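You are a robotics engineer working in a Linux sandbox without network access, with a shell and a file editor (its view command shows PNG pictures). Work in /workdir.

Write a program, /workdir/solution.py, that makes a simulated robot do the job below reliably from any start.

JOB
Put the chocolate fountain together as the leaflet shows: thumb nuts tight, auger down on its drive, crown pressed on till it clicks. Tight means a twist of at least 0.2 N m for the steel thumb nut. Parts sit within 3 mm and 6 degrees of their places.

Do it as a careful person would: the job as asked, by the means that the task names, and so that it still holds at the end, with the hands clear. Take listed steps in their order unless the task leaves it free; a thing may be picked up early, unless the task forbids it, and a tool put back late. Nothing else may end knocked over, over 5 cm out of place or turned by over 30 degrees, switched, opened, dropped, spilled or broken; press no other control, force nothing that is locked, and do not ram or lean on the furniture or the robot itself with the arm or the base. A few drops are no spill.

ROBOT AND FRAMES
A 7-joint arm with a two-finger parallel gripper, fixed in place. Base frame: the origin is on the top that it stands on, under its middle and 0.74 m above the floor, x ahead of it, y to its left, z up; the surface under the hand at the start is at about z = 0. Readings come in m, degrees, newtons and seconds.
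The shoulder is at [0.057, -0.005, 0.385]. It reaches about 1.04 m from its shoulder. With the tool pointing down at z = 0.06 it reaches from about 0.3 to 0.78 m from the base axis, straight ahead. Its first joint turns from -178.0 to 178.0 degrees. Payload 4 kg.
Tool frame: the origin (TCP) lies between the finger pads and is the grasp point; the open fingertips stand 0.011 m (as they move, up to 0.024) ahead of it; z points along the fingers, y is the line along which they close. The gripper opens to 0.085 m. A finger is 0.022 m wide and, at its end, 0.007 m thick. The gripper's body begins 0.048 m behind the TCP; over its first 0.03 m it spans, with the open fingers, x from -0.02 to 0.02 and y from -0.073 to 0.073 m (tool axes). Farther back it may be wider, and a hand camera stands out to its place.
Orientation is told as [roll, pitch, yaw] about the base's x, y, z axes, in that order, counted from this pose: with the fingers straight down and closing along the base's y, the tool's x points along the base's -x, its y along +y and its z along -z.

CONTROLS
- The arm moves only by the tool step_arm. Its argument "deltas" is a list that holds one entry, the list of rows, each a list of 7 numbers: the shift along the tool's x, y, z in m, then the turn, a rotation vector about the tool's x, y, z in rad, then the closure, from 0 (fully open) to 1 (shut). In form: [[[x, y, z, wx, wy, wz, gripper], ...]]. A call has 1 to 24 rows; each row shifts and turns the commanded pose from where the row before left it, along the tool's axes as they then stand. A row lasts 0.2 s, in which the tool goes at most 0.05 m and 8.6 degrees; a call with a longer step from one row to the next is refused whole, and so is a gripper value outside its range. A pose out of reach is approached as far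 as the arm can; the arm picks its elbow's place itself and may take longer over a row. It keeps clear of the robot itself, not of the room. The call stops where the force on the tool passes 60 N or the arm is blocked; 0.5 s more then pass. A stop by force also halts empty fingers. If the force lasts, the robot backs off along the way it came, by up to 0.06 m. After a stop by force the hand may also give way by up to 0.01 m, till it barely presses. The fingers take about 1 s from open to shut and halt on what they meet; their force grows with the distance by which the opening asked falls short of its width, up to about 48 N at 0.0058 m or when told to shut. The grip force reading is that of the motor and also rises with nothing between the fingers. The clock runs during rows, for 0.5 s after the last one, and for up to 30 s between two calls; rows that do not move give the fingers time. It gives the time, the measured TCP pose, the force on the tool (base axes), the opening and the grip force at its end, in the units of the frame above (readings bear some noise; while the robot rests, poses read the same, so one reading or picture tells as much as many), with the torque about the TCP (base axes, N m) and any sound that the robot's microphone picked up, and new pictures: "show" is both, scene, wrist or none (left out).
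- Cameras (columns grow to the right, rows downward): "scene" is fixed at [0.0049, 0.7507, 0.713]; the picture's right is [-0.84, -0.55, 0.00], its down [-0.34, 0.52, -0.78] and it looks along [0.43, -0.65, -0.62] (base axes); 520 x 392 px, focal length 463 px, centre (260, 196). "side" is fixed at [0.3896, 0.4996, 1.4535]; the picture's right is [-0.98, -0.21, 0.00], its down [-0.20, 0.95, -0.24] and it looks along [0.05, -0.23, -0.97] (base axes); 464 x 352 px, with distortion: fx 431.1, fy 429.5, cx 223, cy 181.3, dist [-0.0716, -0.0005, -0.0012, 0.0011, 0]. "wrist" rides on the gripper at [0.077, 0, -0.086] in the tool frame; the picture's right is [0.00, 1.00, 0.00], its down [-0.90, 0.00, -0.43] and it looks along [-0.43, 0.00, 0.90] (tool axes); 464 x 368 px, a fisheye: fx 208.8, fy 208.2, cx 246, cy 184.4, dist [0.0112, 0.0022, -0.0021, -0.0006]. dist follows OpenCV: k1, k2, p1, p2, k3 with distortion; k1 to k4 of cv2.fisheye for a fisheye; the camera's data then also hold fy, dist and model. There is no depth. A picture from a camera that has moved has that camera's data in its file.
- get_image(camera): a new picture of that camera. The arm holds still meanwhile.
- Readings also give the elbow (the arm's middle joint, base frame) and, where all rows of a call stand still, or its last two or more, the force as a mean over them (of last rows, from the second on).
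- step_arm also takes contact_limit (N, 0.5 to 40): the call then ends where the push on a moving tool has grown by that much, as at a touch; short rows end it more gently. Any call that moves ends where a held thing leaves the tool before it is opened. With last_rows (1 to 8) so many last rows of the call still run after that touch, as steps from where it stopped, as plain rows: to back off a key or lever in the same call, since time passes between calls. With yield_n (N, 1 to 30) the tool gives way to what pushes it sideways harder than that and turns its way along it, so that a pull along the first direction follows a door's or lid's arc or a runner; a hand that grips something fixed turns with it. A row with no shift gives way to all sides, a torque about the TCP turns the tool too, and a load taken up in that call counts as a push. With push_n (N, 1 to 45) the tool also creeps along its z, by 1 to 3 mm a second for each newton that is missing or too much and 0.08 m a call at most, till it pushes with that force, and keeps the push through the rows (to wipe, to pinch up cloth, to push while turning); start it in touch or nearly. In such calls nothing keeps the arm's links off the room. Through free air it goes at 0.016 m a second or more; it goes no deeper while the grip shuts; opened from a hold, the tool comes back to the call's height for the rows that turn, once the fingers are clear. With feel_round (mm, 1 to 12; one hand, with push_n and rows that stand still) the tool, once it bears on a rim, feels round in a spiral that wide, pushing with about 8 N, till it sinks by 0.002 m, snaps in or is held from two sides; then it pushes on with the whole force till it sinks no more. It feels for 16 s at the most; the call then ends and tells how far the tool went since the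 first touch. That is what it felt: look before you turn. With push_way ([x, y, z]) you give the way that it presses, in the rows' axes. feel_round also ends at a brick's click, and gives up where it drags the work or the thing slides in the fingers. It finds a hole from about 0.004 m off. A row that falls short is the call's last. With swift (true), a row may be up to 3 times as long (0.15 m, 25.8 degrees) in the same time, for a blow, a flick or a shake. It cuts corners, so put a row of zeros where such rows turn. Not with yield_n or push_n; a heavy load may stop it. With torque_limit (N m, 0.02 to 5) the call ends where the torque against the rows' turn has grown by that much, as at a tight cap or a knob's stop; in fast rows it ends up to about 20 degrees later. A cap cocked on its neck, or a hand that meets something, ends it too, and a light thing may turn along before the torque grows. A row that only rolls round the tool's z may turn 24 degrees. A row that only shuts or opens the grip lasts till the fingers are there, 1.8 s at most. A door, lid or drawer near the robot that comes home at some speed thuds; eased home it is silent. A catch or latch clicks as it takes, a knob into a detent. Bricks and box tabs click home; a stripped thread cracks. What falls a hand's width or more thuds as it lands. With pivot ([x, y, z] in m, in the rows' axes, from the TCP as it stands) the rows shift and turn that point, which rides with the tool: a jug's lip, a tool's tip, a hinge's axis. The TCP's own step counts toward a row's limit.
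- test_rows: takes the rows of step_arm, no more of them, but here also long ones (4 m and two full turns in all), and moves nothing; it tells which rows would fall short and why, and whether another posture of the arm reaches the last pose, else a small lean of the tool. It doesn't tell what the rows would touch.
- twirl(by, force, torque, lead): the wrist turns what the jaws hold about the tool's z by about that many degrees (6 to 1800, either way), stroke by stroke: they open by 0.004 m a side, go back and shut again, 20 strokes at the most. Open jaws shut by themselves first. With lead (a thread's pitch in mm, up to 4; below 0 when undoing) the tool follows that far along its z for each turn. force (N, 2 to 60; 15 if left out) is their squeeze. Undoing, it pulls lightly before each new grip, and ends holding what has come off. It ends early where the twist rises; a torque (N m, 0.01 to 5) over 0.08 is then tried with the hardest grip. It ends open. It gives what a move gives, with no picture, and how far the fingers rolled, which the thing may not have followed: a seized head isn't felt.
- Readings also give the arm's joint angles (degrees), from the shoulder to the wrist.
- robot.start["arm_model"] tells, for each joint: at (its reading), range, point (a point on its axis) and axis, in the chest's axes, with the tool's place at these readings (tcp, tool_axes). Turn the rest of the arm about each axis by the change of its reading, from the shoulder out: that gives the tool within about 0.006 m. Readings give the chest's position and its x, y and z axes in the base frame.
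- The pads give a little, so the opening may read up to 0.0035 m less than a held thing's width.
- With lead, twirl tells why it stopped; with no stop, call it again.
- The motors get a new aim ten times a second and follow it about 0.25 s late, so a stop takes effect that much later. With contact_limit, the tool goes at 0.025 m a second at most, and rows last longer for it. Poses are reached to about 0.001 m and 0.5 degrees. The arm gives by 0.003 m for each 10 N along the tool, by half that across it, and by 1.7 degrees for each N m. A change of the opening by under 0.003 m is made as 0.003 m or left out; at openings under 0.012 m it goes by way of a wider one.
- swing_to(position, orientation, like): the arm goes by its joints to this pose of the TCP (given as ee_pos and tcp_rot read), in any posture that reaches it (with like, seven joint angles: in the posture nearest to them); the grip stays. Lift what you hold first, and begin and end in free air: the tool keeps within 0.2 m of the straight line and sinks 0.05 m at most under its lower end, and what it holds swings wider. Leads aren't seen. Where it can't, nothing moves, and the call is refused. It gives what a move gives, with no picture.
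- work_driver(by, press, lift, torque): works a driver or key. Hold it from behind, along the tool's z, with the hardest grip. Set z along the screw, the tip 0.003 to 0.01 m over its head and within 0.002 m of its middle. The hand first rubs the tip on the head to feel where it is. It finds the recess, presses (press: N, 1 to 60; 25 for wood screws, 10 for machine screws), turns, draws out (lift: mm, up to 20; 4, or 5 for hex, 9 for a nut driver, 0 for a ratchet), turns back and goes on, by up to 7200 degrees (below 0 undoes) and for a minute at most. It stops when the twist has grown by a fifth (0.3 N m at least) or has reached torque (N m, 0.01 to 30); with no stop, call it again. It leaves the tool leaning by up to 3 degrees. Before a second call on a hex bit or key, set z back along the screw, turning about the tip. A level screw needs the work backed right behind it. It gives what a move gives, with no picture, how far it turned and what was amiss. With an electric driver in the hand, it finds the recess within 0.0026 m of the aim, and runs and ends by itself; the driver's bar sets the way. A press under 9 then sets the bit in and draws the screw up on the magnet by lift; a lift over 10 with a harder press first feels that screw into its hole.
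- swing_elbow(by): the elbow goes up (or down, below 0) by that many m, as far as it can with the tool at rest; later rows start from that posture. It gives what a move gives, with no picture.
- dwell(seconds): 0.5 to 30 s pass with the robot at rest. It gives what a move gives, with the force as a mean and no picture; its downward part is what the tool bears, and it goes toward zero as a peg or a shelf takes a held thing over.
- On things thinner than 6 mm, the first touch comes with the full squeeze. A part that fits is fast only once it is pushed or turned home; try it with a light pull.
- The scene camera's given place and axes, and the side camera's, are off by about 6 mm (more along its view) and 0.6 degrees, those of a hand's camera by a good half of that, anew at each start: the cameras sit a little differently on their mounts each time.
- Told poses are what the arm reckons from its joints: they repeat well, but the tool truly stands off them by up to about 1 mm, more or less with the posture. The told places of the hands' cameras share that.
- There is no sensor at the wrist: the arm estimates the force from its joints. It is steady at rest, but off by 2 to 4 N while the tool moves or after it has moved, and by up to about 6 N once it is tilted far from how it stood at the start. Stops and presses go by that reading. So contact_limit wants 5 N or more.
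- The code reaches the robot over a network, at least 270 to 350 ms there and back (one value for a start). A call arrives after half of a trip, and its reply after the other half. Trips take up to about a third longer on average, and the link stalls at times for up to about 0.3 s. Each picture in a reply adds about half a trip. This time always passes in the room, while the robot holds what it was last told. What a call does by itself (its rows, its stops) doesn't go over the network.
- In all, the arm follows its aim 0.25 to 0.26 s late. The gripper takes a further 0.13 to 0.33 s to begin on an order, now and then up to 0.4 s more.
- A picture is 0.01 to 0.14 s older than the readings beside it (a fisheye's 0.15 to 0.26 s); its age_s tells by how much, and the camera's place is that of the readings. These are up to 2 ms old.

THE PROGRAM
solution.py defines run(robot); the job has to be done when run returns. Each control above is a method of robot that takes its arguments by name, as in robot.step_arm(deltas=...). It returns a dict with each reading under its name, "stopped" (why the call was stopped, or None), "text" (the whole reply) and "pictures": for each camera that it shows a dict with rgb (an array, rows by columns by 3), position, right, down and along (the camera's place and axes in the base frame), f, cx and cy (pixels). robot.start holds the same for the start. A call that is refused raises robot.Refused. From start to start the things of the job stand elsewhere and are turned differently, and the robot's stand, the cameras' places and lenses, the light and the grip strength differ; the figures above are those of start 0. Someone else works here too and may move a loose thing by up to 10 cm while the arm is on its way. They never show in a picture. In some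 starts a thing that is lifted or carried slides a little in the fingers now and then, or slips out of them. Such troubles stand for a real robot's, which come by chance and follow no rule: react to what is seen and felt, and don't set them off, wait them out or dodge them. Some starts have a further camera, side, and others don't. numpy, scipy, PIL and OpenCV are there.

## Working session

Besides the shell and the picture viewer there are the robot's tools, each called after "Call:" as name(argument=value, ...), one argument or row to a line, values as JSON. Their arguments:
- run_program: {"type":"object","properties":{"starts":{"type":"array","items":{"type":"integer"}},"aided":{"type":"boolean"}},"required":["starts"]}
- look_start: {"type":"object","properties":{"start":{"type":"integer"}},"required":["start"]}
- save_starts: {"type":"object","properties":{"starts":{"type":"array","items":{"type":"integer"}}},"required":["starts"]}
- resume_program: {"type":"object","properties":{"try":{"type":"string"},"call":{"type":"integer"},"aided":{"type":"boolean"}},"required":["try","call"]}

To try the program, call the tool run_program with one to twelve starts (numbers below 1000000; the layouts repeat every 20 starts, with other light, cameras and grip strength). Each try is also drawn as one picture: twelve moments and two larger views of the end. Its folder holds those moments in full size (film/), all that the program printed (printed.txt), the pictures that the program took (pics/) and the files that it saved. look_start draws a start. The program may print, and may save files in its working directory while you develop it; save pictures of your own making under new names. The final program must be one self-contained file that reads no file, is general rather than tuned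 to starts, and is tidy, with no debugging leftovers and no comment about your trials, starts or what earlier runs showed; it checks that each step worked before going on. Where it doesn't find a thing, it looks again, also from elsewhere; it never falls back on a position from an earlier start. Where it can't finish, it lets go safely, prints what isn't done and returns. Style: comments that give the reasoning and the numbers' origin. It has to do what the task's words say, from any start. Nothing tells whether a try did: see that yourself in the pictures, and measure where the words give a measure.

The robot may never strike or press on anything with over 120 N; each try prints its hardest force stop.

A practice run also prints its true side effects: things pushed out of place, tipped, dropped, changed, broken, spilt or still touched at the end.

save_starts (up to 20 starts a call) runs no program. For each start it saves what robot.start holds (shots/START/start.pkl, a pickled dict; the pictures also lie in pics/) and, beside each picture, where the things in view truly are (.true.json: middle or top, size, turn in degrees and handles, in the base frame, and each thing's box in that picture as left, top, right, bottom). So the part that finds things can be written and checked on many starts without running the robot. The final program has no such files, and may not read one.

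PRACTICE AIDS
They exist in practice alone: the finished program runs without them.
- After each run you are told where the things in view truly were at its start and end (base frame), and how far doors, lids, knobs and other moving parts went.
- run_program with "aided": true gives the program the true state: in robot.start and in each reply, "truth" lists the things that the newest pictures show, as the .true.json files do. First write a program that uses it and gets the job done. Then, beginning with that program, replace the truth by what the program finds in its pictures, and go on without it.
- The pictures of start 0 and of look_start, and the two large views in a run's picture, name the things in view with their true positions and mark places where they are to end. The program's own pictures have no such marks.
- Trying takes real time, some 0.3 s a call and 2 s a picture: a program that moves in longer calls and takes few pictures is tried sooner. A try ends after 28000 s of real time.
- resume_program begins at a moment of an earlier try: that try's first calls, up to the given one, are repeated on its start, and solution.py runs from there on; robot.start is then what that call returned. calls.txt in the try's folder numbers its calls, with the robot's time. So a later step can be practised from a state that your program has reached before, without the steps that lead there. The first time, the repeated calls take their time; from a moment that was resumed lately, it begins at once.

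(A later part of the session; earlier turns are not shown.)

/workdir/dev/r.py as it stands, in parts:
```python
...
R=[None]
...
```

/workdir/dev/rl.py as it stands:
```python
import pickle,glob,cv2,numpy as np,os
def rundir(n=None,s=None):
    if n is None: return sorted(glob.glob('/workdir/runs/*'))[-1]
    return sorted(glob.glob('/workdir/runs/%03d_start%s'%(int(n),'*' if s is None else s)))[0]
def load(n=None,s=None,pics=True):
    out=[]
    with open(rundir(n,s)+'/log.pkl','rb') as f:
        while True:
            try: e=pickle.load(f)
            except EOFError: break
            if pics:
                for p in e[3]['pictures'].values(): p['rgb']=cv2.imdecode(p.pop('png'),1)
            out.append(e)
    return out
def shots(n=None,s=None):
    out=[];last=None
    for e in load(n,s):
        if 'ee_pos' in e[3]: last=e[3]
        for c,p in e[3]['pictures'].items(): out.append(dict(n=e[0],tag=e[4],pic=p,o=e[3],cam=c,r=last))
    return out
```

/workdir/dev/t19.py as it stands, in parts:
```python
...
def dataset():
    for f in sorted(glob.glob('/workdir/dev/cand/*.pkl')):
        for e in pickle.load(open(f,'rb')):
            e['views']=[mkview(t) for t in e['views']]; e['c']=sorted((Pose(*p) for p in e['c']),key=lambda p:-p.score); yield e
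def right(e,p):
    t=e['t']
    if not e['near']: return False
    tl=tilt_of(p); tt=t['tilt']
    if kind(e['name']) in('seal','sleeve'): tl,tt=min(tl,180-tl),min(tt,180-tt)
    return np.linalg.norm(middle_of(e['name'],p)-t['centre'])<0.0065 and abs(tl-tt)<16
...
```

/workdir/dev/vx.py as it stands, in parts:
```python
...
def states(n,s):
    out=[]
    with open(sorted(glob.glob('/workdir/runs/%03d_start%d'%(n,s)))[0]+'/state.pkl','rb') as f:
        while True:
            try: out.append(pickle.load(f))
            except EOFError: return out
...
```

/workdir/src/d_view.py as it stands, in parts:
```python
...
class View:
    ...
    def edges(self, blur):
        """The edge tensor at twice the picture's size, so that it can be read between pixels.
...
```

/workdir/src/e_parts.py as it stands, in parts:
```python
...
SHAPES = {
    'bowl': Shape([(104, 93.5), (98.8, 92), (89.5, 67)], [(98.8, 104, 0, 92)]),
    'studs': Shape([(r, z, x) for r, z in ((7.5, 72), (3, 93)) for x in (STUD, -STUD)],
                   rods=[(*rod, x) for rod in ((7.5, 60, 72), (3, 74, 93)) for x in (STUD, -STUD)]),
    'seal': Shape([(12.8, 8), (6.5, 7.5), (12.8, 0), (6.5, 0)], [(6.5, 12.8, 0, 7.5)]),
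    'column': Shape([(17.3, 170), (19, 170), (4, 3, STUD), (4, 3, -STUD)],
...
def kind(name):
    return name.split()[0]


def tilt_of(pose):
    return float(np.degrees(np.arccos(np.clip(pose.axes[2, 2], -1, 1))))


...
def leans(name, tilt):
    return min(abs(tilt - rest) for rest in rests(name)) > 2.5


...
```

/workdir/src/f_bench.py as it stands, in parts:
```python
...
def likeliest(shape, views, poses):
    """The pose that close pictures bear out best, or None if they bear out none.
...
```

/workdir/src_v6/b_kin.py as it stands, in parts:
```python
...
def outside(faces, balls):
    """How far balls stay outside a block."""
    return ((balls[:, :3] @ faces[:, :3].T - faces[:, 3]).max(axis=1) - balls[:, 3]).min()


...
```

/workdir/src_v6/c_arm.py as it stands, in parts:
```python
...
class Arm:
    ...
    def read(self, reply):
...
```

Call:
run_program(
  starts=[161,181,241,261,281,301,143,145,146,149,152,154],
)

```text
start 161: the program ran to its end; ended at 1340 s after 532 calls; force stops 0; side effects: none; picture: runs/036_start161/film.png
truly, at the start (base frame, m): chocolate fountain base middle [0.46, 0.149, 0.047], turned 49.0 degrees; shaft seal middle [0.301, 0.262, 0.024], turned 121.0 degrees; fountain column middle [0.258, 0.295, 0.042], turned 117.0 degrees; fountain auger middle [0.048, 0.308, 0.104], turned 120.0 degrees; large fountain tier middle [0.628, -0.177, 0.025], turned 136.0 degrees; spacer sleeve middle [0.23, 0.222, 0.032], turned 126.0 degrees; middle fountain tier middle [0.614, -0.022, 0.025], turned 136.0 degrees; spacer sleeve middle [0.184, 0.32, 0.032], turned 122.0 degrees; small fountain tier middle [0.747, -0.074, 0.025], turned 136.0 degrees; fountain crown middle [0.133, 0.368, 0.034],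 turned 121.0 degrees; steel thumb nut middle [0.281, 0.354, 0.028], turned -5.0 degrees; steel thumb nut middle [0.219, 0.399, 0.028], turned 121.0 degrees; fountain parts board middle [0.17, 0.288, 0.01], turned 121.0 degrees
truly, at the end (base frame, m): chocolate fountain base middle [0.46, 0.149, 0.047], turned 49.0 degrees; shaft seal middle [0.46, 0.149, 0.064], turned 106.0 degrees; fountain column middle [0.46, 0.149, 0.157], turned 48.0 degrees; fountain auger middle [0.46, 0.149, 0.168], turned 53.0 degrees; large fountain tier middle [0.46, 0.149, 0.121], turned 151.0 degrees; spacer sleeve middle [0.46, 0.15, 0.197], turned 126.0 degrees; middle fountain tier middle [0.46, 0.15, 0.164], turned 166.0 degrees; spacer sleeve middle [0.46, 0.15, 0.154], turned 108.0 degrees; small fountain tier middle [0.46, 0.149, 0.207], turned 139.0 degrees; fountain crown middle [0.46, 0.149, 0.246], turned -151.0 degrees; steel thumb nut middle [0.494, 0.188, 0.083], turned 170.0 degrees; steel thumb nut middle [0.425, 0.11, 0.083], turned -47.0 degrees; fountain tray middle [0.637, -0.093, 0.006], turned 136.0 degrees
nut 1: not as it was, looking again
nut 1: it lies badly, setting it down better
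nut 1: it lies badly, setting it down better
The fountain is put together.

start 181: the program ran to its end; ended at 1366 s after 528 calls; force stops 0; side effects: none; picture: runs/036_start181/film.png
truly, at the start (base frame, m): chocolate fountain base middle [0.46, 0.149, 0.047], turned 49.0 degrees; shaft seal middle [0.301, 0.262, 0.024], turned 121.0 degrees; fountain column middle [0.258, 0.295, 0.042], turned 117.0 degrees; fountain auger middle [0.048, 0.308, 0.104], turned 120.0 degrees; large fountain tier middle [0.628, -0.177, 0.025], turned 136.0 degrees; spacer sleeve middle [0.23, 0.222, 0.032], turned 126.0 degrees; middle fountain tier middle [0.614, -0.022, 0.025], turned 136.0 degrees; spacer sleeve middle [0.184, 0.32, 0.032], turned 122.0 degrees; small fountain tier middle [0.747, -0.074, 0.025], turned 136.0 degrees; fountain crown middle [0.133, 0.368, 0.034], turned 121.0 degrees; steel thumb nut middle [0.281, 0.354, 0.028], turned -5.0 degrees; steel thumb nut middle [0.219, 0.399, 0.028], turned 121.0 degrees; fountain tray middle [0.637, -0.093, 0.006], turned 136.0 degrees
truly, at the end (base frame, m): chocolate fountain base middle [0.46, 0.149, 0.047], turned 49.0 degrees; shaft seal middle [0.461, 0.149, 0.064], turned 106.0 degrees; fountain column middle [0.461, 0.149, 0.157], turned 49.0 degrees; fountain auger middle [0.46, 0.149, 0.168], turned 56.0 degrees; large fountain tier middle [0.461, 0.149, 0.121], turned 151.0 degrees; spacer sleeve middle [0.46, 0.149, 0.154], turned 156.0 degrees; middle fountain tier middle [0.461, 0.149, 0.164], turned 166.0 degrees; spacer sleeve middle [0.461, 0.149, 0.197], turned 108.0 degrees; small fountain tier middle [0.461, 0.149, 0.207], turned 138.0 degrees; fountain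 crown middle [0.461, 0.149, 0.246], turned -155.0 degrees; steel thumb nut middle [0.426, 0.11, 0.083], turned 122.0 degrees; steel thumb nut middle [0.494, 0.188, 0.083], turned -13.0 degrees; fountain tray middle [0.637, -0.093, 0.006], turned 136.0 degrees
nut 2: not as it was, looking again
nut 2: it lies badly, setting it down better
nut 2: it lies badly, setting it down better
The fountain is put together.

start 241: the program ran to its end; ended at 1321 s after 528 calls; force stops 0; side effects: none; picture: runs/036_start241/film.png
truly, at the start (base frame, m): chocolate fountain base middle [0.46, 0.149, 0.047], turned 49.0 degrees; shaft seal middle [0.301, 0.262, 0.024], turned 121.0 degrees; fountain column middle [0.258, 0.295, 0.042], turned 117.0 degrees; fountain auger middle [0.048, 0.308, 0.104], turned 120.0 degrees; large fountain tier middle [0.628, -0.177, 0.025], turned 136.0 degrees; spacer sleeve middle [0.23, 0.222, 0.032], turned 126.0 degrees; middle fountain tier middle [0.614, -0.022, 0.025], turned 136.0 degrees; spacer sleeve middle [0.184, 0.32, 0.032], turned 122.0 degrees; small fountain tier middle [0.747, -0.074, 0.025], turned 136.0 degrees; fountain crown middle [0.133, 0.368, 0.034], turned 121.0 degrees; steel thumb nut middle [0.281, 0.354, 0.028], turned -5.0 degrees; steel thumb nut middle [0.219, 0.399, 0.028], turned 121.0 degrees; fountain parts board middle [0.17, 0.288, 0.01], turned 121.0 degrees
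truly, at the end (base frame, m): chocolate fountain base middle [0.46, 0.149, 0.047], turned 49.0 degrees; shaft seal middle [0.46, 0.149, 0.064], turned 106.0 degrees; fountain column middle [0.459, 0.149, 0.157], turned 48.0 degrees; fountain auger middle [0.46, 0.149, 0.168], turned 52.0 degrees; large fountain tier middle [0.459, 0.149, 0.121], turned 151.0 degrees; spacer sleeve middle [0.459, 0.149, 0.154], turned 156.0 degrees; middle fountain tier middle [0.459, 0.149, 0.164], turned 165.0 degrees; spacer sleeve middle [0.459, 0.148, 0.197], turned 108.0 degrees; small fountain tier middle [0.459, 0.148, 0.207], turned 140.0 degrees; fountain crown middle [0.459, 0.149, 0.246], turned -150.0 degrees; steel thumb nut middle [0.494, 0.188, 0.083], turned 176.0 degrees; steel thumb nut middle [0.425, 0.11, 0.083], turned -26.0 degrees; fountain tray middle [0.637, -0.093, 0.006], turned 136.0 degrees
nut 1: not as it was, looking again
nut 1: it lies badly, setting it down better
nut 1: it lies badly, setting it down better
The fountain is put together.

start 261: the program ran to its end; ended at 1392 s after 572 calls; force stops 0; side effects: none; picture: runs/036_start261/film.png
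truly, at the start (base frame, m): chocolate fountain base middle [0.46, 0.149, 0.047], turned 49.0 degrees; shaft seal middle [0.301, 0.262, 0.024], turned 121.0 degrees; fountain column middle [0.258, 0.295, 0.042], turned 117.0 degrees; fountain auger middle [0.048, 0.308, 0.104], turned 120.0 degrees; large fountain tier middle [0.628, -0.177, 0.025], turned 136.0 degrees; spacer sleeve middle [0.23, 0.222, 0.032], turned 126.0 degrees; middle fountain tier middle [0.614, -0.022, 0.025], turned 136.0 degrees; spacer sleeve middle [0.184, 0.32, 0.032], turned 122.0 degrees; small fountain tier middle [0.747, -0.074, 0.025], turned 136.0 degrees; fountain crown middle [0.133, 0.368, 0.034], turned 121.0 degrees; steel thumb nut middle [0.281, 0.354, 0.028], turned -5.0 degrees; steel thumb nut middle [0.219, 0.399, 0.028], turned 121.0 degrees
truly, at the end (base frame, m): chocolate fountain base middle [0.46, 0.148, 0.047], turned 48.0 degrees; shaft seal middle [0.461, 0.149, 0.064], turned 106.0 degrees; fountain column middle [0.46, 0.149, 0.157], turned 48.0 degrees; fountain auger middle [0.46, 0.149, 0.168], turned 53.0 degrees; large fountain tier middle [0.46, 0.148, 0.121], turned 151.0 degrees; spacer sleeve middle [0.46, 0.149, 0.197], turned 126.0 degrees; middle fountain tier middle [0.461, 0.149, 0.164], turned 166.0 degrees; spacer sleeve middle [0.461, 0.149, 0.154], turned 107.0 degrees; small fountain tier middle [0.461, 0.149, 0.207], turned 136.0 degrees; fountain crown middle [0.46, 0.149, 0.246], turned -151.0 degrees; steel thumb nut middle [0.425, 0.11, 0.083], turned -39.0 degrees; steel thumb nut middle [0.494, 0.187, 0.083], turned -11.0 degrees; fountain tray middle [0.637, -0.093, 0.006], turned 136.0 degrees
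nut 2: not as it was, looking again
nut 2: it lies badly, setting it down better
nut 2: it lies badly, setting it down better
The fountain is put together.

start 281: the program ran to its end; ended at 1345 s after 531 calls; force stops 0; side effects: none; picture: runs/036_start281/film.png
truly, at the start (base frame, m): chocolate fountain base middle [0.46, 0.149, 0.047], turned 49.0 degrees; shaft seal middle [0.301, 0.262, 0.024], turned 121.0 degrees; fountain column middle [0.258, 0.295, 0.042], turned 117.0 degrees; fountain auger middle [0.048, 0.308, 0.104], turned 120.0 degrees; large fountain tier middle [0.628, -0.177, 0.025], turned 136.0 degrees; spacer sleeve middle [0.23, 0.222, 0.032], turned 126.0 degrees; middle fountain tier middle [0.614, -0.022, 0.025], turned 136.0 degrees; spacer sleeve middle [0.184, 0.32, 0.032], turned 122.0 degrees; small fountain tier middle [0.747, -0.074, 0.025], turned 136.0 degrees; fountain crown middle [0.133, 0.368, 0.034], turned 121.0 degrees; steel thumb nut middle [0.281, 0.354, 0.028], turned -5.0 degrees; steel thumb nut middle [0.219, 0.399, 0.028], turned 121.0 degrees; fountain parts board middle [0.17, 0.288, 0.01], turned 121.0 degrees
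truly, at the end (base frame, m): chocolate fountain base middle [0.46, 0.149, 0.047], turned 49.0 degrees; shaft seal middle [0.46, 0.149, 0.064], turned 106.0 degrees; fountain column middle [0.46, 0.149, 0.157], turned 48.0 degrees; fountain auger middle [0.46, 0.148, 0.168], turned 51.0 degrees; large fountain tier middle [0.46, 0.149, 0.121], turned 151.0 degrees; spacer sleeve middle [0.459, 0.149, 0.154], turned 156.0 degrees; middle fountain tier middle [0.46, 0.149, 0.164], turned 166.0 degrees; spacer sleeve middle [0.459, 0.15, 0.197], turned 108.0 degrees; small fountain tier middle [0.459, 0.15, 0.207], turned 139.0 degrees; fountain crown middle [0.46, 0.149, 0.246], turned -154.0 degrees; steel thumb nut middle [0.494, 0.188, 0.083], turned 172.0 degrees; steel thumb nut middle [0.425, 0.11, 0.083], turned -33.0 degrees; fountain tray middle [0.637, -0.093, 0.006], turned 136.0 degrees
nut 1: not as it was, looking again
nut 1: it lies badly, setting it down better
nut 1: it lies badly, setting it down better
The fountain is put together.

start 301: the program ran to its end; ended at 1561 s after 595 calls; force stops 0; side effects: none; picture: runs/036_start301/film.png
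truly, at the start (base frame, m): chocolate fountain base middle [0.46, 0.149, 0.047], turned 49.0 degrees; shaft seal middle [0.301, 0.262, 0.024], turned 121.0 degrees; fountain column middle [0.258, 0.295, 0.042], turned 117.0 degrees; fountain auger middle [0.048, 0.308, 0.104], turned 120.0 degrees; large fountain tier middle [0.628, -0.177, 0.025], turned 136.0 degrees; spacer sleeve middle [0.23, 0.222, 0.032], turned 126.0 degrees; middle fountain tier middle [0.614, -0.022, 0.025], turned 136.0 degrees; spacer sleeve middle [0.184, 0.32, 0.032], turned 122.0 degrees; small fountain tier middle [0.747, -0.074, 0.025], turned 136.0 degrees; fountain crown middle [0.133, 0.368, 0.034], turned 121.0 degrees; steel thumb nut middle [0.281, 0.354, 0.028], turned -5.0 degrees; steel thumb nut middle [0.219, 0.399, 0.028], turned 121.0 degrees; fountain tray middle [0.637, -0.093, 0.006], turned 136.0 degrees
truly, at the end (base frame, m): chocolate fountain base middle [0.459, 0.149, 0.047], turned 48.0 degrees; shaft seal middle [0.46, 0.149, 0.064], turned 105.0 degrees; fountain column middle [0.46, 0.148, 0.157], turned 48.0 degrees; fountain auger middle [0.459, 0.149, 0.168], turned 51.0 degrees; large fountain tier middle [0.46, 0.148, 0.121], turned 151.0 degrees; spacer sleeve middle [0.46, 0.149, 0.154], turned 156.0 degrees; middle fountain tier middle [0.46, 0.148, 0.164], turned 161.0 degrees; spacer sleeve middle [0.459, 0.149, 0.197], turned 107.0 degrees; small fountain tier middle [0.46, 0.149, 0.207], turned 136.0 degrees; fountain crown middle [0.46, 0.148, 0.246], turned 51.0 degrees; steel thumb nut middle [0.425, 0.11, 0.083], turned 110.0 degrees; steel thumb nut middle [0.494, 0.187, 0.083], turned -9.0 degrees
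nut 2: not as it was, looking again
nut 2: it lies badly, setting it down better
nut 2: it lies badly, setting it down better
nut 2: the jaws closed to 15 mm
nut 2: it lies badly, setting it down better
crown: the part slipped out of the fingers
The fountain is put together.

start 143: the program ran to its end; ended at 1177 s after 487 calls; force stops 0; side effects: none; picture: runs/036_start143/film.png
truly, at the start (base frame, m): chocolate fountain base middle [0.483, 0.181, 0.047], turned 137.0 degrees; shaft seal middle [0.337, 0.374, 0.024], turned 133.0 degrees; fountain column middle [0.163, 0.274, 0.105], turned 133.0 degrees; fountain auger middle [0.078, 0.366, 0.104], turned 133.0 degrees; large fountain tier middle [0.653, -0.106, 0.025], turned 139.0 degrees; spacer sleeve middle [0.269, 0.314, 0.032], turned 133.0 degrees; middle fountain tier middle [0.632, 0.049, 0.025], turned 139.0 degrees; spacer sleeve middle [0.209, 0.379, 0.032], turned 133.0 degrees; small fountain tier middle [0.767, 0.003, 0.025], turned 139.0 degrees; fountain crown middle [0.149, 0.443, 0.034], turned 133.0 degrees; steel thumb nut middle [0.282, 0.433, 0.028], turned 133.0 degrees; steel thumb nut middle [0.228, 0.491, 0.028], turned 133.0 degrees; fountain tray middle [0.658, -0.021, 0.006], turned 139.0 degrees
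truly, at the end (base frame, m): chocolate fountain base middle [0.483, 0.181, 0.047], turned 137.0 degrees; shaft seal middle [0.484, 0.182, 0.064], turned 103.0 degrees; fountain column middle [0.483, 0.182, 0.157], turned 137.0 degrees; fountain auger middle [0.483, 0.181, 0.168], turned 43.0 degrees; large fountain tier middle [0.483, 0.182, 0.121], turned 165.0 degrees; spacer sleeve middle [0.483, 0.182, 0.154], turned 118.0 degrees; middle fountain tier middle [0.483, 0.182, 0.164], turned 169.0 degrees; spacer sleeve middle [0.483, 0.183, 0.197], turned 87.0 degrees; small fountain tier middle [0.483, 0.183, 0.207], turned -176.0 degrees; fountain crown middle [0.483, 0.182, 0.246], turned 58.0 degrees; steel thumb nut middle [0.445, 0.217, 0.083], turned -63.0 degrees; steel thumb nut middle [0.521, 0.146, 0.083], turned -166.0 degrees; fountain tray middle [0.658, -0.021, 0.006], turned 139.0 degrees
nut 1: the part slipped out of the fingers
The fountain is put together.

start 145: the program ran to its end; ended at 1207 s after 514 calls; force stops 0; side effects: none; picture: runs/036_start145/film.png
truly, at the start (base frame, m): chocolate fountain base middle [0.471, 0.09, 0.047], turned -121.0 degrees; shaft seal middle [0.393, 0.286, 0.024], turned 128.0 degrees; fountain column middle [0.212, 0.2, 0.105], turned 128.0 degrees; fountain auger middle [0.135, 0.298, 0.104], turned 128.0 degrees; large fountain tier middle [0.724, -0.191, 0.025], turned 130.0 degrees; spacer sleeve middle [0.321, 0.231, 0.032], turned 128.0 degrees; middle fountain tier middle [0.728, -0.035, 0.025], turned 130.0 degrees; spacer sleeve middle [0.267, 0.3, 0.032], turned 128.0 degrees; small fountain tier middle [0.854, -0.102, 0.025], turned 130.0 degrees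; fountain crown middle [0.212, 0.369, 0.034], turned 128.0 degrees; steel thumb nut middle [0.344, 0.348, 0.028], turned 128.0 degrees; steel thumb nut middle [0.294, 0.411, 0.028], turned 128.0 degrees; fountain parts board middle [0.259, 0.294, 0.01], turned 128.0 degrees; fountain leaflet middle [0.348, -0.309, 0.133], turned 136.0 degrees
truly, at the end (base frame, m): chocolate fountain base middle [0.472, 0.089, 0.047], turned -121.0 degrees; shaft seal middle [0.472, 0.09, 0.064], turned 46.0 degrees; fountain column middle [0.472, 0.09, 0.157], turned 59.0 degrees; fountain auger middle [0.472, 0.09, 0.168], turned 63.0 degrees; large fountain tier middle [0.472, 0.089, 0.121], turned 130.0 degrees; spacer sleeve middle [0.472, 0.089, 0.153], turned 113.0 degrees; middle fountain tier middle [0.472, 0.089, 0.164], turned 112.0 degrees; spacer sleeve middle [0.472, 0.09, 0.196], turned 113.0 degrees; small fountain tier middle [0.472, 0.09, 0.207], turned 103.0 degrees; fountain crown middle [0.472, 0.09, 0.246], turned -140.0 degrees; steel thumb nut middle [0.498, 0.134, 0.083], turned 165.0 degrees; steel thumb nut middle [0.445, 0.045, 0.083], turned -21.0 degrees; fountain tray middle [0.743, -0.108, 0.006], turned 130.0 degrees
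seal: not as it was, looking again
seal: the part slipped out of the fingers
small: the part slipped out of the fingers
The fountain is put together.

start 146: the program ran to its end; ended at 1061 s after 437 calls; force stops 0; side effects: none; picture: runs/036_start146/film.png
truly, at the start (base frame, m): chocolate fountain base middle [0.458, 0.157, 0.047], turned 33.0 degrees; shaft seal middle [0.343, 0.316, 0.024], turned 131.0 degrees; fountain column middle [0.165, 0.224, 0.105], turned 131.0 degrees; fountain auger middle [0.084, 0.319, 0.104], turned 131.0 degrees; large fountain tier middle [0.685, -0.141, 0.025], turned 139.0 degrees; spacer sleeve middle [0.273, 0.259, 0.032], turned 131.0 degrees; middle fountain tier middle [0.663, 0.014, 0.025], turned 139.0 degrees; spacer sleeve middle [0.216, 0.326, 0.032], turned 131.0 degrees; small fountain tier middle [0.799, -0.032, 0.025], turned 139.0 degrees; fountain crown middle [0.158, 0.393, 0.034], turned 131.0 degrees; steel thumb nut middle [0.291, 0.377, 0.028], turned 131.0 degrees; steel thumb nut middle [0.239, 0.438, 0.028], turned 131.0 degrees; fountain parts board middle [0.208, 0.32, 0.01], turned 131.0 degrees
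truly, at the end (base frame, m): chocolate fountain base middle [0.459, 0.157, 0.047], turned 32.0 degrees; shaft seal middle [0.459, 0.158, 0.064], turned 100.0 degrees; fountain column middle [0.458, 0.157, 0.157], turned 32.0 degrees; fountain auger middle [0.459, 0.158, 0.168], turned 35.0 degrees; large fountain tier middle [0.459, 0.157, 0.121], turned 140.0 degrees; spacer sleeve middle [0.458, 0.157, 0.153], turned 116.0 degrees; middle fountain tier middle [0.458, 0.157, 0.164], turned 154.0 degrees; spacer sleeve middle [0.459, 0.157, 0.196], turned 130.0 degrees; small fountain tier middle [0.459, 0.157, 0.207], turned 124.0 degrees; fountain crown middle [0.458, 0.157, 0.246], turned 71.0 degrees; steel thumb nut middle [0.502, 0.185, 0.083], turned 148.0 degrees; steel thumb nut middle [0.415, 0.13, 0.083], turned -10.0 degrees; fountain parts board middle [0.208, 0.32, 0.01], turned 131.0 degrees
The fountain is put together.

start 149: the program ran to its end; ended at 1080 s after 452 calls; force stops 0; side effects: none; picture: runs/036_start149/film.png
truly, at the start (base frame, m): chocolate fountain base middle [0.444, -0.143, 0.047], turned -114.0 degrees; shaft seal middle [0.432, 0.097, 0.024], turned 96.0 degrees; fountain column middle [0.233, 0.121, 0.105], turned 96.0 degrees; fountain auger middle [0.22, 0.245, 0.104], turned 96.0 degrees; large fountain tier middle [0.388, -0.544, 0.025], turned 96.0 degrees; spacer sleeve middle [0.342, 0.089, 0.032], turned 96.0 degrees; middle fountain tier middle [0.478, -0.417, 0.025], turned 96.0 degrees; spacer sleeve middle [0.333, 0.177, 0.032], turned 96.0 degrees; small fountain tier middle [0.545, -0.543, 0.025], turned 96.0 degrees; fountain crown middle [0.323, 0.264, 0.034],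 turned 96.0 degrees; steel thumb nut middle [0.423, 0.177, 0.028], turned 96.0 degrees; steel thumb nut middle [0.414, 0.256, 0.028], turned 96.0 degrees; fountain parts board middle [0.323, 0.176, 0.01], turned 96.0 degrees
truly, at the end (base frame, m): chocolate fountain base middle [0.444, -0.143, 0.047], turned -114.0 degrees; shaft seal middle [0.444, -0.143, 0.064], turned 52.0 degrees; fountain column middle [0.444, -0.143, 0.157], turned 66.0 degrees; fountain auger middle [0.444, -0.143, 0.168], turned 60.0 degrees; large fountain tier middle [0.444, -0.143, 0.121], turned 110.0 degrees; spacer sleeve middle [0.444, -0.143, 0.154], turned 81.0 degrees; middle fountain tier middle [0.444, -0.143, 0.164], turned 111.0 degrees; spacer sleeve middle [0.444, -0.143, 0.197], turned 67.0 degrees; small fountain tier middle [0.444, -0.142, 0.207], turned 96.0 degrees; fountain crown middle [0.444, -0.143, 0.246], turned 170.0 degrees; steel thumb nut middle [0.422, -0.19, 0.083], turned -60.0 degrees; steel thumb nut middle [0.465, -0.095, 0.083], turned 97.0 degrees
The fountain is put together.

start 152: the program ran to its end; ended at 1308 s after 518 calls; force stops 0; side effects: none; picture: runs/036_start152/film.png
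truly, at the start (base frame, m): chocolate fountain base middle [0.425, 0.347, 0.047], turned 113.0 degrees; shaft seal middle [0.2, 0.471, 0.024], turned -179.0 degrees; fountain column middle [0.159, 0.275, 0.105], turned -179.0 degrees; fountain auger middle [0.034, 0.273, 0.104], turned -179.0 degrees; large fountain tier middle [0.78, 0.304, 0.025], turned 176.0 degrees; spacer sleeve middle [0.2, 0.381, 0.032], turned -179.0 degrees; middle fountain tier middle [0.67, 0.414, 0.025], turned 176.0 degrees; spacer sleeve middle [0.112, 0.379, 0.032], turned -179.0 degrees; small fountain tier middle [0.805, 0.459, 0.025], turned 176.0 degrees; fountain crown middle [0.024, 0.378, 0.034], turned -179.0 degrees; steel thumb nut middle [0.12, 0.47, 0.028], turned -179.0 degrees; steel thumb nut middle [0.04, 0.468, 0.028], turned -179.0 degrees; fountain leaflet middle [0.677, 0.026, 0.133], turned -171.0 degrees; fountain parts board middle [0.112, 0.369, 0.01], turned -179.0 degrees
truly, at the end (base frame, m): chocolate fountain base middle [0.425, 0.347, 0.047], turned 114.0 degrees; shaft seal middle [0.425, 0.347, 0.064], turned 152.0 degrees; fountain column middle [0.426, 0.346, 0.157], turned 114.0 degrees; fountain auger middle [0.425, 0.347, 0.168], turned 18.0 degrees; large fountain tier middle [0.426, 0.347, 0.121], turned -141.0 degrees; spacer sleeve middle [0.425, 0.347, 0.153], turned 137.0 degrees; middle fountain tier middle [0.425, 0.347, 0.164], turned -170.0 degrees; spacer sleeve middle [0.425, 0.347, 0.197], turned 121.0 degrees; small fountain tier middle [0.425, 0.347, 0.207], turned 144.0 degrees; fountain crown middle [0.426, 0.346, 0.246], turned 67.0 degrees; steel thumb nut middle [0.404, 0.394, 0.083], turned 150.0 degrees; steel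 thumb nut middle [0.446, 0.299, 0.083], turned 51.0 degrees; fountain tray middle [0.733, 0.374, 0.006], turned 176.0 degrees
nut 2: the part slipped out of the fingers
crown: the part slipped out of the fingers
crown: it lies badly, setting it down better
crown: the part slipped out of the fingers
The fountain is put together.

start 154: the program ran to its end; ended at 1056 s after 446 calls; force stops 0; side effects: none; picture: runs/036_start154/film.png
truly, at the start (base frame, m): chocolate fountain base middle [0.478, 0.073, 0.047], turned -34.0 degrees; shaft seal middle [0.388, 0.277, 0.024], turned 128.0 degrees; fountain column middle [0.207, 0.192, 0.105], turned 128.0 degrees; fountain auger middle [0.129, 0.29, 0.104], turned 128.0 degrees; large fountain tier middle [0.686, -0.195, 0.025], turned 132.0 degrees; spacer sleeve middle [0.316, 0.223, 0.032], turned 128.0 degrees; middle fountain tier middle [0.683, -0.039, 0.025], turned 132.0 degrees; spacer sleeve middle [0.261, 0.292, 0.032], turned 128.0 degrees; small fountain tier middle [0.812, -0.101, 0.025], turned 132.0 degrees; fountain crown middle [0.207, 0.361, 0.034], turned 128.0 degrees; steel thumb nut middle [0.338, 0.34, 0.028], turned 128.0 degrees; steel thumb nut middle [0.289, 0.403, 0.028], turned 128.0 degrees; fountain parts board middle [0.254, 0.286, 0.01], turned 128.0 degrees; fountain tray middle [0.701, -0.111, 0.006], turned 132.0 degrees
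truly, at the end (base frame, m): chocolate fountain base middle [0.478, 0.073, 0.047], turned -33.0 degrees; shaft seal middle [0.478, 0.073, 0.064], turned 84.0 degrees; fountain column middle [0.478, 0.073, 0.157], turned 146.0 degrees; fountain auger middle [0.478, 0.072, 0.168], turned 58.0 degrees; large fountain tier middle [0.478, 0.073, 0.121], turned 147.0 degrees; spacer sleeve middle [0.478, 0.073, 0.153], turned 113.0 degrees; middle fountain tier middle [0.478, 0.073, 0.164], turned 117.0 degrees; spacer sleeve middle [0.478, 0.073, 0.196], turned 113.0 degrees; small fountain tier middle [0.478, 0.073, 0.207], turned 117.0 degrees; fountain crown middle [0.478, 0.073, 0.246], turned -142.0 degrees; steel thumb nut middle [0.521, 0.044, 0.083], turned 14.0 degrees; steel thumb nut middle [0.434, 0.101, 0.083], turned -91.0 degrees; fountain tray middle [0.701, -0.111, 0.006], turned 132.0 degrees; fountain leaflet middle [0.384, -0.277, 0.133], turned 117.0 degrees
The fountain is put together.
```

```bash
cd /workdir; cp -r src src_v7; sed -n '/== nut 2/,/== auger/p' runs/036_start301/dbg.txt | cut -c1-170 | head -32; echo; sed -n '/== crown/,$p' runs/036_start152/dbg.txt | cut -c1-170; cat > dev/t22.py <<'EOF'
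import sys,re,glob; sys.path.insert(0,'/workdir/dev')
from rl import *
for run in map(int,sys.argv[1:]):
  for d in sorted(glob.glob('/workdir/runs/%03d_start*'%run)):
    s=int(d.split('start')[1]); L=load(run,s,False); R={e[0]:e[3] for e in L if 'ee_pos' in e[3]}
    out=[]
    for l in open(d+'/dbg.txt'):
        m=re.match(r'(\d+) pried',l)
        if m:
            n=int(m[1]); out.append('Tz %.2f->%.2f gf %.0f'%(R[n]['ft_torque'][2],R[n+1]['ft_torque'][2],R[n]['gripper_force']))
    heard=[(e[4],h) for e in L for h in re.findall(r'heard: ([^\n]*)',e[3]['text'])]
    print(s,out,heard)
EOF
python3 dev/t22.py 36 35 | cut -c1-230
```

```text
195 == nut 2 504.8
199 there nut 2 [4.1 -0.2 -0.0] 0.30
199 ends nut 2 0.30 0.38
204 far nut 2 [('[281.7 353.8 27.5]', 0, 0.68)]
204 spots [('[281.3 352.6 30.6]', '0.20')]
209 likeliest [(180, np.float64(0.44), 0.36), (175, np.float64(0.41), 0.32), (175, np.float64(0.37), 0.27), (177, np.float64(0.37), 0.28), (31, np.float64(0.34), 0.26)]
209 found nut 2 [280.6 353.7 27.5] tilt 180 0.36
212 there nut 2 [1.4 1.5 0.0] 0.42
215 there nut 2 [0.4 -1.3 0.0] 0.38
232 far nut 2 [('[278.4 348.4 27.5]', 0, 0.26), ('[277.4 355.9 27.5]', 0, 0.21), ('[178.5 356.0 27.5]', 0, 0.18)]
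232 spots [('[277.3 353.3 30.6]', '0.17')]
237 likeliest [(18, np.float64(0.38), 0.29), (14, np.float64(0.37), 0.28), (30, np.float64(0.36), 0.27), (25, np.float64(0.36), 0.27), (14, np.float64(0.36), 0.27)]
237 found nut 2 [275.5 359.2 11.3] tilt 18 0.29
240 there nut 2 [2.6 -3.7 -2.1] 0.31
243 there nut 2 [0.8 -2.8 -0.0] 0.32
244 TROUBLE the jaws closed to 15 mm
252 base views [2.0 1.0] 0.45 0.49
252 base moved [-0.7 0.4] turn -0.8 at [459.5 148.8] 48.4
259 far nut 2 [('[278.4 350.6 27.5]', 0, 0.26), ('[353.9 476.4 7.5]', 0, 0.2), ('[277.8 360.2 27.5]', 0, 0.18)]
259 spots [('[277.3 355.3 30.6]', '0.17')]
263 likeliest [(90, np.float64(0.41), 0.32), (90, np.float64(0.41), 0.32), (90, np.float64(0.4), 0.32)]
267 far nut 2 [('[276.5 348.8 27.5]', 0, 0.21), ('[447.1 276.0 7.5]', 0, 0.17), ('[261.1 357.9 27.5]', 0, 0.17)]
267 spots [('[279.3 353.3 30.6]', '0.15'), ('[365.3 565.3 10.6]', '0.03'), ('[487.3 427.3 10.6]', '0.02')]
272 likeliest [(90, np.float64(0.46), 0.37), (90, np.float64(0.43), 0.35), (89, np.float64(0.41), 0.33), (10, np.float64(0.31), 0.25)]
276 likeliest []
280 likeliest []
280 found nut 2 [276.4 355.4 31.8] tilt 90 0.37
284 there nut 2 [1.6 -0.8 0.6] 0.39
287 there nut 2 [0.2 1.4 0.5] 0.37
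303 far nut 2 [('[280.0 353.9 27.5]', 0, 0.59)]
303 spots [('[280.2 354.9 30.6]', '0.15')]
307 likeliest [(0, np.float64(0.65), 0.48), (6, np.float64(0.65), 0.46), (5, np.float64(0.64), 0.45), (4, np.float64(0.64), 0.44), (25, np.float64(0.49), 0.36)]

439 == crown 1081.1
442 there crown [-0.7 0.9 0.0] 0.45
445 there crown [-0.3 -0.5 -0.0] 0.43
449 TROUBLE the part slipped out of the fingers
456 far crown [('[190.4 399.2 34.0]', 0, 0.28), ('[185.5 405.3 34.0]', 0, 0.21), ('[194.9 395.4 34.0]', 0, 0.18)]
456 spots [('[178.7 410.7 42.8]', '0.21')]
462 likeliest [(77, np.float64(0.47), 0.35), (77, np.float64(0.44), 0.35), (77, np.float64(0.42), 0.32), (77, np.float64(0.42), 0.32)]
462 found crown [182.5 409.0 45.6] tilt 77 0.35
466 there crown [0.3 -0.2 -0.6] 0.40
469 there crown [0.2 -1.1 -0.0] 0.43
475 TROUBLE the part slipped out of the fingers
481 far crown [('[93.9 407.5 34.0]', 0, 0.41), ('[101.8 401.5 34.0]', 0, 0.29), ('[79.7 400.9 34.0]', 0, 0.2)]
481 spots [('[95.1 411.7 42.8]', '0.11')]
487 likeliest [(0, np.float64(0.53), 0.39)]
487 found crown [93.6 408.1 34.0] tilt 0 0.39
490 there crown [0.9 -0.2 0.0] 0.52
493 there crown [-0.4 0.1 -0.0] 0.51
499 hold crown [0.7 -0.0 0.7] 0.7 tilt 0.4 s 0.40/0.45
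501 hold crown [0.6 -0.0 0.6] 0.6 tilt 0.1 s 0.41/0.45
503 enter crown [0.0 0.0] stop 235.2 [2.3 -1.6 3.9]
504 down crown stop 1.5 [0.5 -1.9 2.5]
511 press 14 -0.1 [-1.0 -3.5 13.6] 0.0212 False
512 press 20 -0.4 [-2.1 -4.9 20.6] 0.0216 False
513 press 26 -1.1 [-3.3 -6.0 25.1] 0.022 True
518 base [0.1 -0.2] 0.40
518 seen crown [1.5 -0.8 -0.4] 0.37
143 ['Tz 0.51->0.03 gf 46', 'Tz 0.48->-0.02 gf 45'] [('crown', 'snap')]
145 ['Tz 0.49->0.06 gf 42', 'Tz 0.30->-0.11 gf 42'] [('seal', 'thud'), ('crown', 'snap')]
146 ['Tz 0.29->-0.03 gf 27', 'Tz 0.47->0.07 gf 37'] [('crown', 'snap')]
149 ['Tz 0.31->0.11 gf 37', 'Tz 0.38->-0.17 gf 33'] [('crown', 'snap')]
152 ['Tz 0.27->-0.07 gf 38', 'Tz 0.55->0.08 gf 38'] [('nut 2', 'thud'), ('crown', 'thud'), ('crown', 'snap')]
154 ['Tz 0.27->-0.10 gf 38', 'Tz 0.48->0.08 gf 37'] [('crown', 'snap')]
161 ['Tz 0.53->-0.02 gf 46', 'Tz 0.61->0.15 gf 44'] [('crown', 'snap')]
181 ['Tz 0.83->0.23 gf 44', 'Tz 0.37->0.14 gf 44'] [('crown', 'snap')]
241 ['Tz 0.41->0.02 gf 36', 'Tz 0.55->0.01 gf 34'] [('crown', 'snap')]
261 ['Tz 0.57->-0.02 gf 37', 'Tz 0.65->0.16 gf 32'] [('crown', 'snap')]
281 ['Tz 0.63->-0.04 gf 43', 'Tz 0.41->-0.01 gf 42'] [('crown', 'snap')]
301 ['Tz 0.48->-0.09 gf 37', 'Tz 0.19->-0.15 gf 38'] [('crown', 'thud'), ('crown', 'snap')]
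140 ['Tz 0.49->0.03 gf 37', 'Tz 0.40->0.18 gf 37'] [('crown', 'snap')]
141 ['Tz 0.34->-0.39 gf 30'] []
142 ['Tz 0.57->-0.06 gf 52', 'Tz 0.11->-0.04 gf 51'] [('crown', 'snap')]
144 ['Tz 0.57->0.07 gf 41', 'Tz 0.35->0.02 gf 37'] [('nut 2', 'thud'), ('crown', 'snap')]
147 ['Tz 0.61->0.15 gf 34', 'Tz 0.13->-0.41 gf 35'] [('crown', 'snap')]
148 ['Tz 0.42->0.05 gf 41', 'Tz 0.38->-0.04 gf 42'] [('crown', 'snap')]
150 ['Tz 0.43->-0.13 gf 44', 'Tz 0.83->-0.27 gf 50'] [('crown', 'snap')]
151 ['Tz 0.50->0.00 gf 40', 'Tz 0.39->-0.08 gf 37'] [('crown', 'snap')]
153 ['Tz 0.31->0.11 gf 27', 'Tz 0.28->0.05 gf 32'] [('crown', 'snap')]
155 ['Tz 0.54->-0.04 gf 42', 'Tz 0.26->0.05 gf 40'] [('crown', 'snap')]
157 ['Tz 0.55->-0.03 gf 47', 'Tz 0.37->0.11 gf 34'] [('crown', 'snap')]
158 ['Tz 0.30->-0.32 gf 50', 'Tz 0.19->-0.03 gf 46'] [('crown', 'snap')]
```

```bash
cd /workdir && cat > dev/t23.py <<'EOF'
import sys,re,glob; sys.path.insert(0,'/workdir/dev')
from rl import *
for d in sorted(glob.glob('/workdir/runs/03[04]_start*')+glob.glob('/workdir/runs/02[28]_start*')):
    if 'put together' not in open(d+'/printed.txt').read(): continue
    run,s=int(d.split('/')[-1][:3]),int(d.split('start')[1]); L=load(run,s,False); last={}
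    for e in L:
        for t in e[3].get('truth') or []:
            if np.hypot(*np.subtract(t['centre'][:2],last.get('chocolate fountain base',t)['centre'][:2]))<.07: last[t['name']+('%.2f'%t['centre'][2] if 'sleeve' in t['name'] else '')]=t
    if last: print(run,s,' '.join('%s %s'%(k.replace('fountain ','').replace('spacer ','')[:10],t['tilt']) for k,t in last.items()))
EOF
python3 dev/t23.py
```

```text
22 42 chocolate  0 shaft seal 0 column 0 steel thum 0 auger 0 large tier 0 sleeve0.34 0 sleeve0.31 0 sleeve0.26 0 sleeve0.24 0 sleeve0.16 0 sleeve0.15 0 middle tie 0 sleeve0.20 0 small tier 1 crown 0
22 44 chocolate  0 shaft seal 0 column 0 steel thum 0 auger 0 large tier 0 sleeve0.34 0 sleeve0.31 0 sleeve0.26 0 sleeve0.24 0 sleeve0.16 1 sleeve0.15 0 middle tie 0 sleeve0.20 0 small tier 0 crown 0
22 50 chocolate  0 shaft seal 0 column 0 steel thum 0 auger 0 large tier 0 sleeve0.34 0 sleeve0.31 0 sleeve0.26 0 sleeve0.24 0 sleeve0.16 0 sleeve0.15 0 middle tie 0 sleeve0.20 0 small tier 1 crown 0
28 48 chocolate  0 shaft seal 0 column 0 steel thum 0 auger 0 large tier 0 sleeve0.34 0 sleeve0.31 0 sleeve0.26 0 sleeve0.24 0 sleeve0.16 0 sleeve0.15 0 middle tie 0 sleeve0.20 0 small tier 0 crown 0
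28 52 chocolate  0 shaft seal 0 column 0 steel thum 0 auger 0 large tier 0 sleeve0.34 180 sleeve0.31 0 sleeve0.26 0 sleeve0.24 0 sleeve0.16 180 sleeve0.15 180 middle tie 0 sleeve0.37 0 sleeve0.20 0 small tier 1 crown 0Traceback (most recent call last):
  File "/workdir/dev/t23.py", line 4, in <module>
    if 'put together' not in open(d+'/printed.txt').read(): continue
                             ~~~~^^^^^^^^^^^^^^^^^^
FileNotFoundError: [Errno 2] No such file or directory: '/workdir/runs/030_start15/printed.txt'
```

```bash
cd /workdir && cat > dev/t24.py <<'EOF'
src=open('/workdir/dev/t19.py').read().split("if __name__")[0]; exec(src)
import collections
res=collections.defaultdict(list); B={}
def depth(name,p,faces):
    P=p.foot+SHAPES[kind(name)].edges[:,:3]@p.axes.T
    return -outside(faces,np.c_[P,np.zeros(len(P))])
for e in dataset():
    key=(e['run'],e['s'])
    if key not in B: B[key]=states(*key)[0][5]['board']
    k=kind(e['name']); n=e['name']
    good=[p for p in e['c'] if right(e,p) and leans(n,tilt_of(p))][:1]
    if good and leans(n,e['t']['tilt']): res['depth of true leaning',k].append('%.0f'%(1000*max(-9e-3,depth(n,good[0],B[key]))))
    for lim in (1,0.008):
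        p=likeliest(SHAPES[k],e['views'],[p for p in e['c'] if not leans(n,tilt_of(p)) or depth(n,p,B[key])<lim])
        res[lim,'near' if e['near'] else 'far','none' if not p else 'right' if right(e,p) else 'WRONG'].append(k[:3])
for k in sorted(res,key=str): print(k,len(res[k]),' '.join(res[k])[:150] if isinstance(k[0],str) or k[2]=='WRONG' else '')
EOF
python3 dev/t24.py
```

```text
('depth of true leaning', 'column') 3 -2 9 2
('depth of true leaning', 'crown') 3 -3 -3 -4
('depth of true leaning', 'large') 24 -9 -9 -9 -9 -9 -9 -9 -9 -9 -9 -9 -9 -9 -9 -9 -9 -9 -9 -9 -9 -9 -9 -9 -9
('depth of true leaning', 'middle') 6 -9 -9 -9 -9 -9 -9
('depth of true leaning', 'nut') 6 -9 -9 -9 -9 -9 -9
('depth of true leaning', 'sleeve') 1 -0
('depth of true leaning', 'small') 42 -9 -9 -9 -9 -9 -9 -9 -9 -9 -9 -9 -9 -9 -9 -9 -9 -9 -9 -9 -9 -9 -9 -9 -9 -9 -9 -9 -9 -9 -9 -9 -9 -9 -9 -9 -9 -9 -9 -9 -9 -9 -9
(0.008, 'far', 'WRONG') 28 sle sle sle nut nut sea cro sle sle nut cro nut nut nut aug aug aug aug col sma mid lar aug aug aug aug col col
(0.008, 'far', 'none') 91 
(0.008, 'near', 'WRONG') 13 nut nut sma sma aug col col col aug aug aug col col
(0.008, 'near', 'none') 12 
(0.008, 'near', 'right') 210 
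(1, 'far', 'WRONG') 30 sle sle sle sle nut nut sea cro sle sle nut cro nut nut nut aug aug aug aug col sma mid lar aug aug aug aug col col col
(1, 'far', 'none') 89 
(1, 'near', 'WRONG') 18 nut nut sma sma aug col col col aug col col col aug aug col col col col
(1, 'near', 'none') 8 
(1, 'near', 'right') 209 
```

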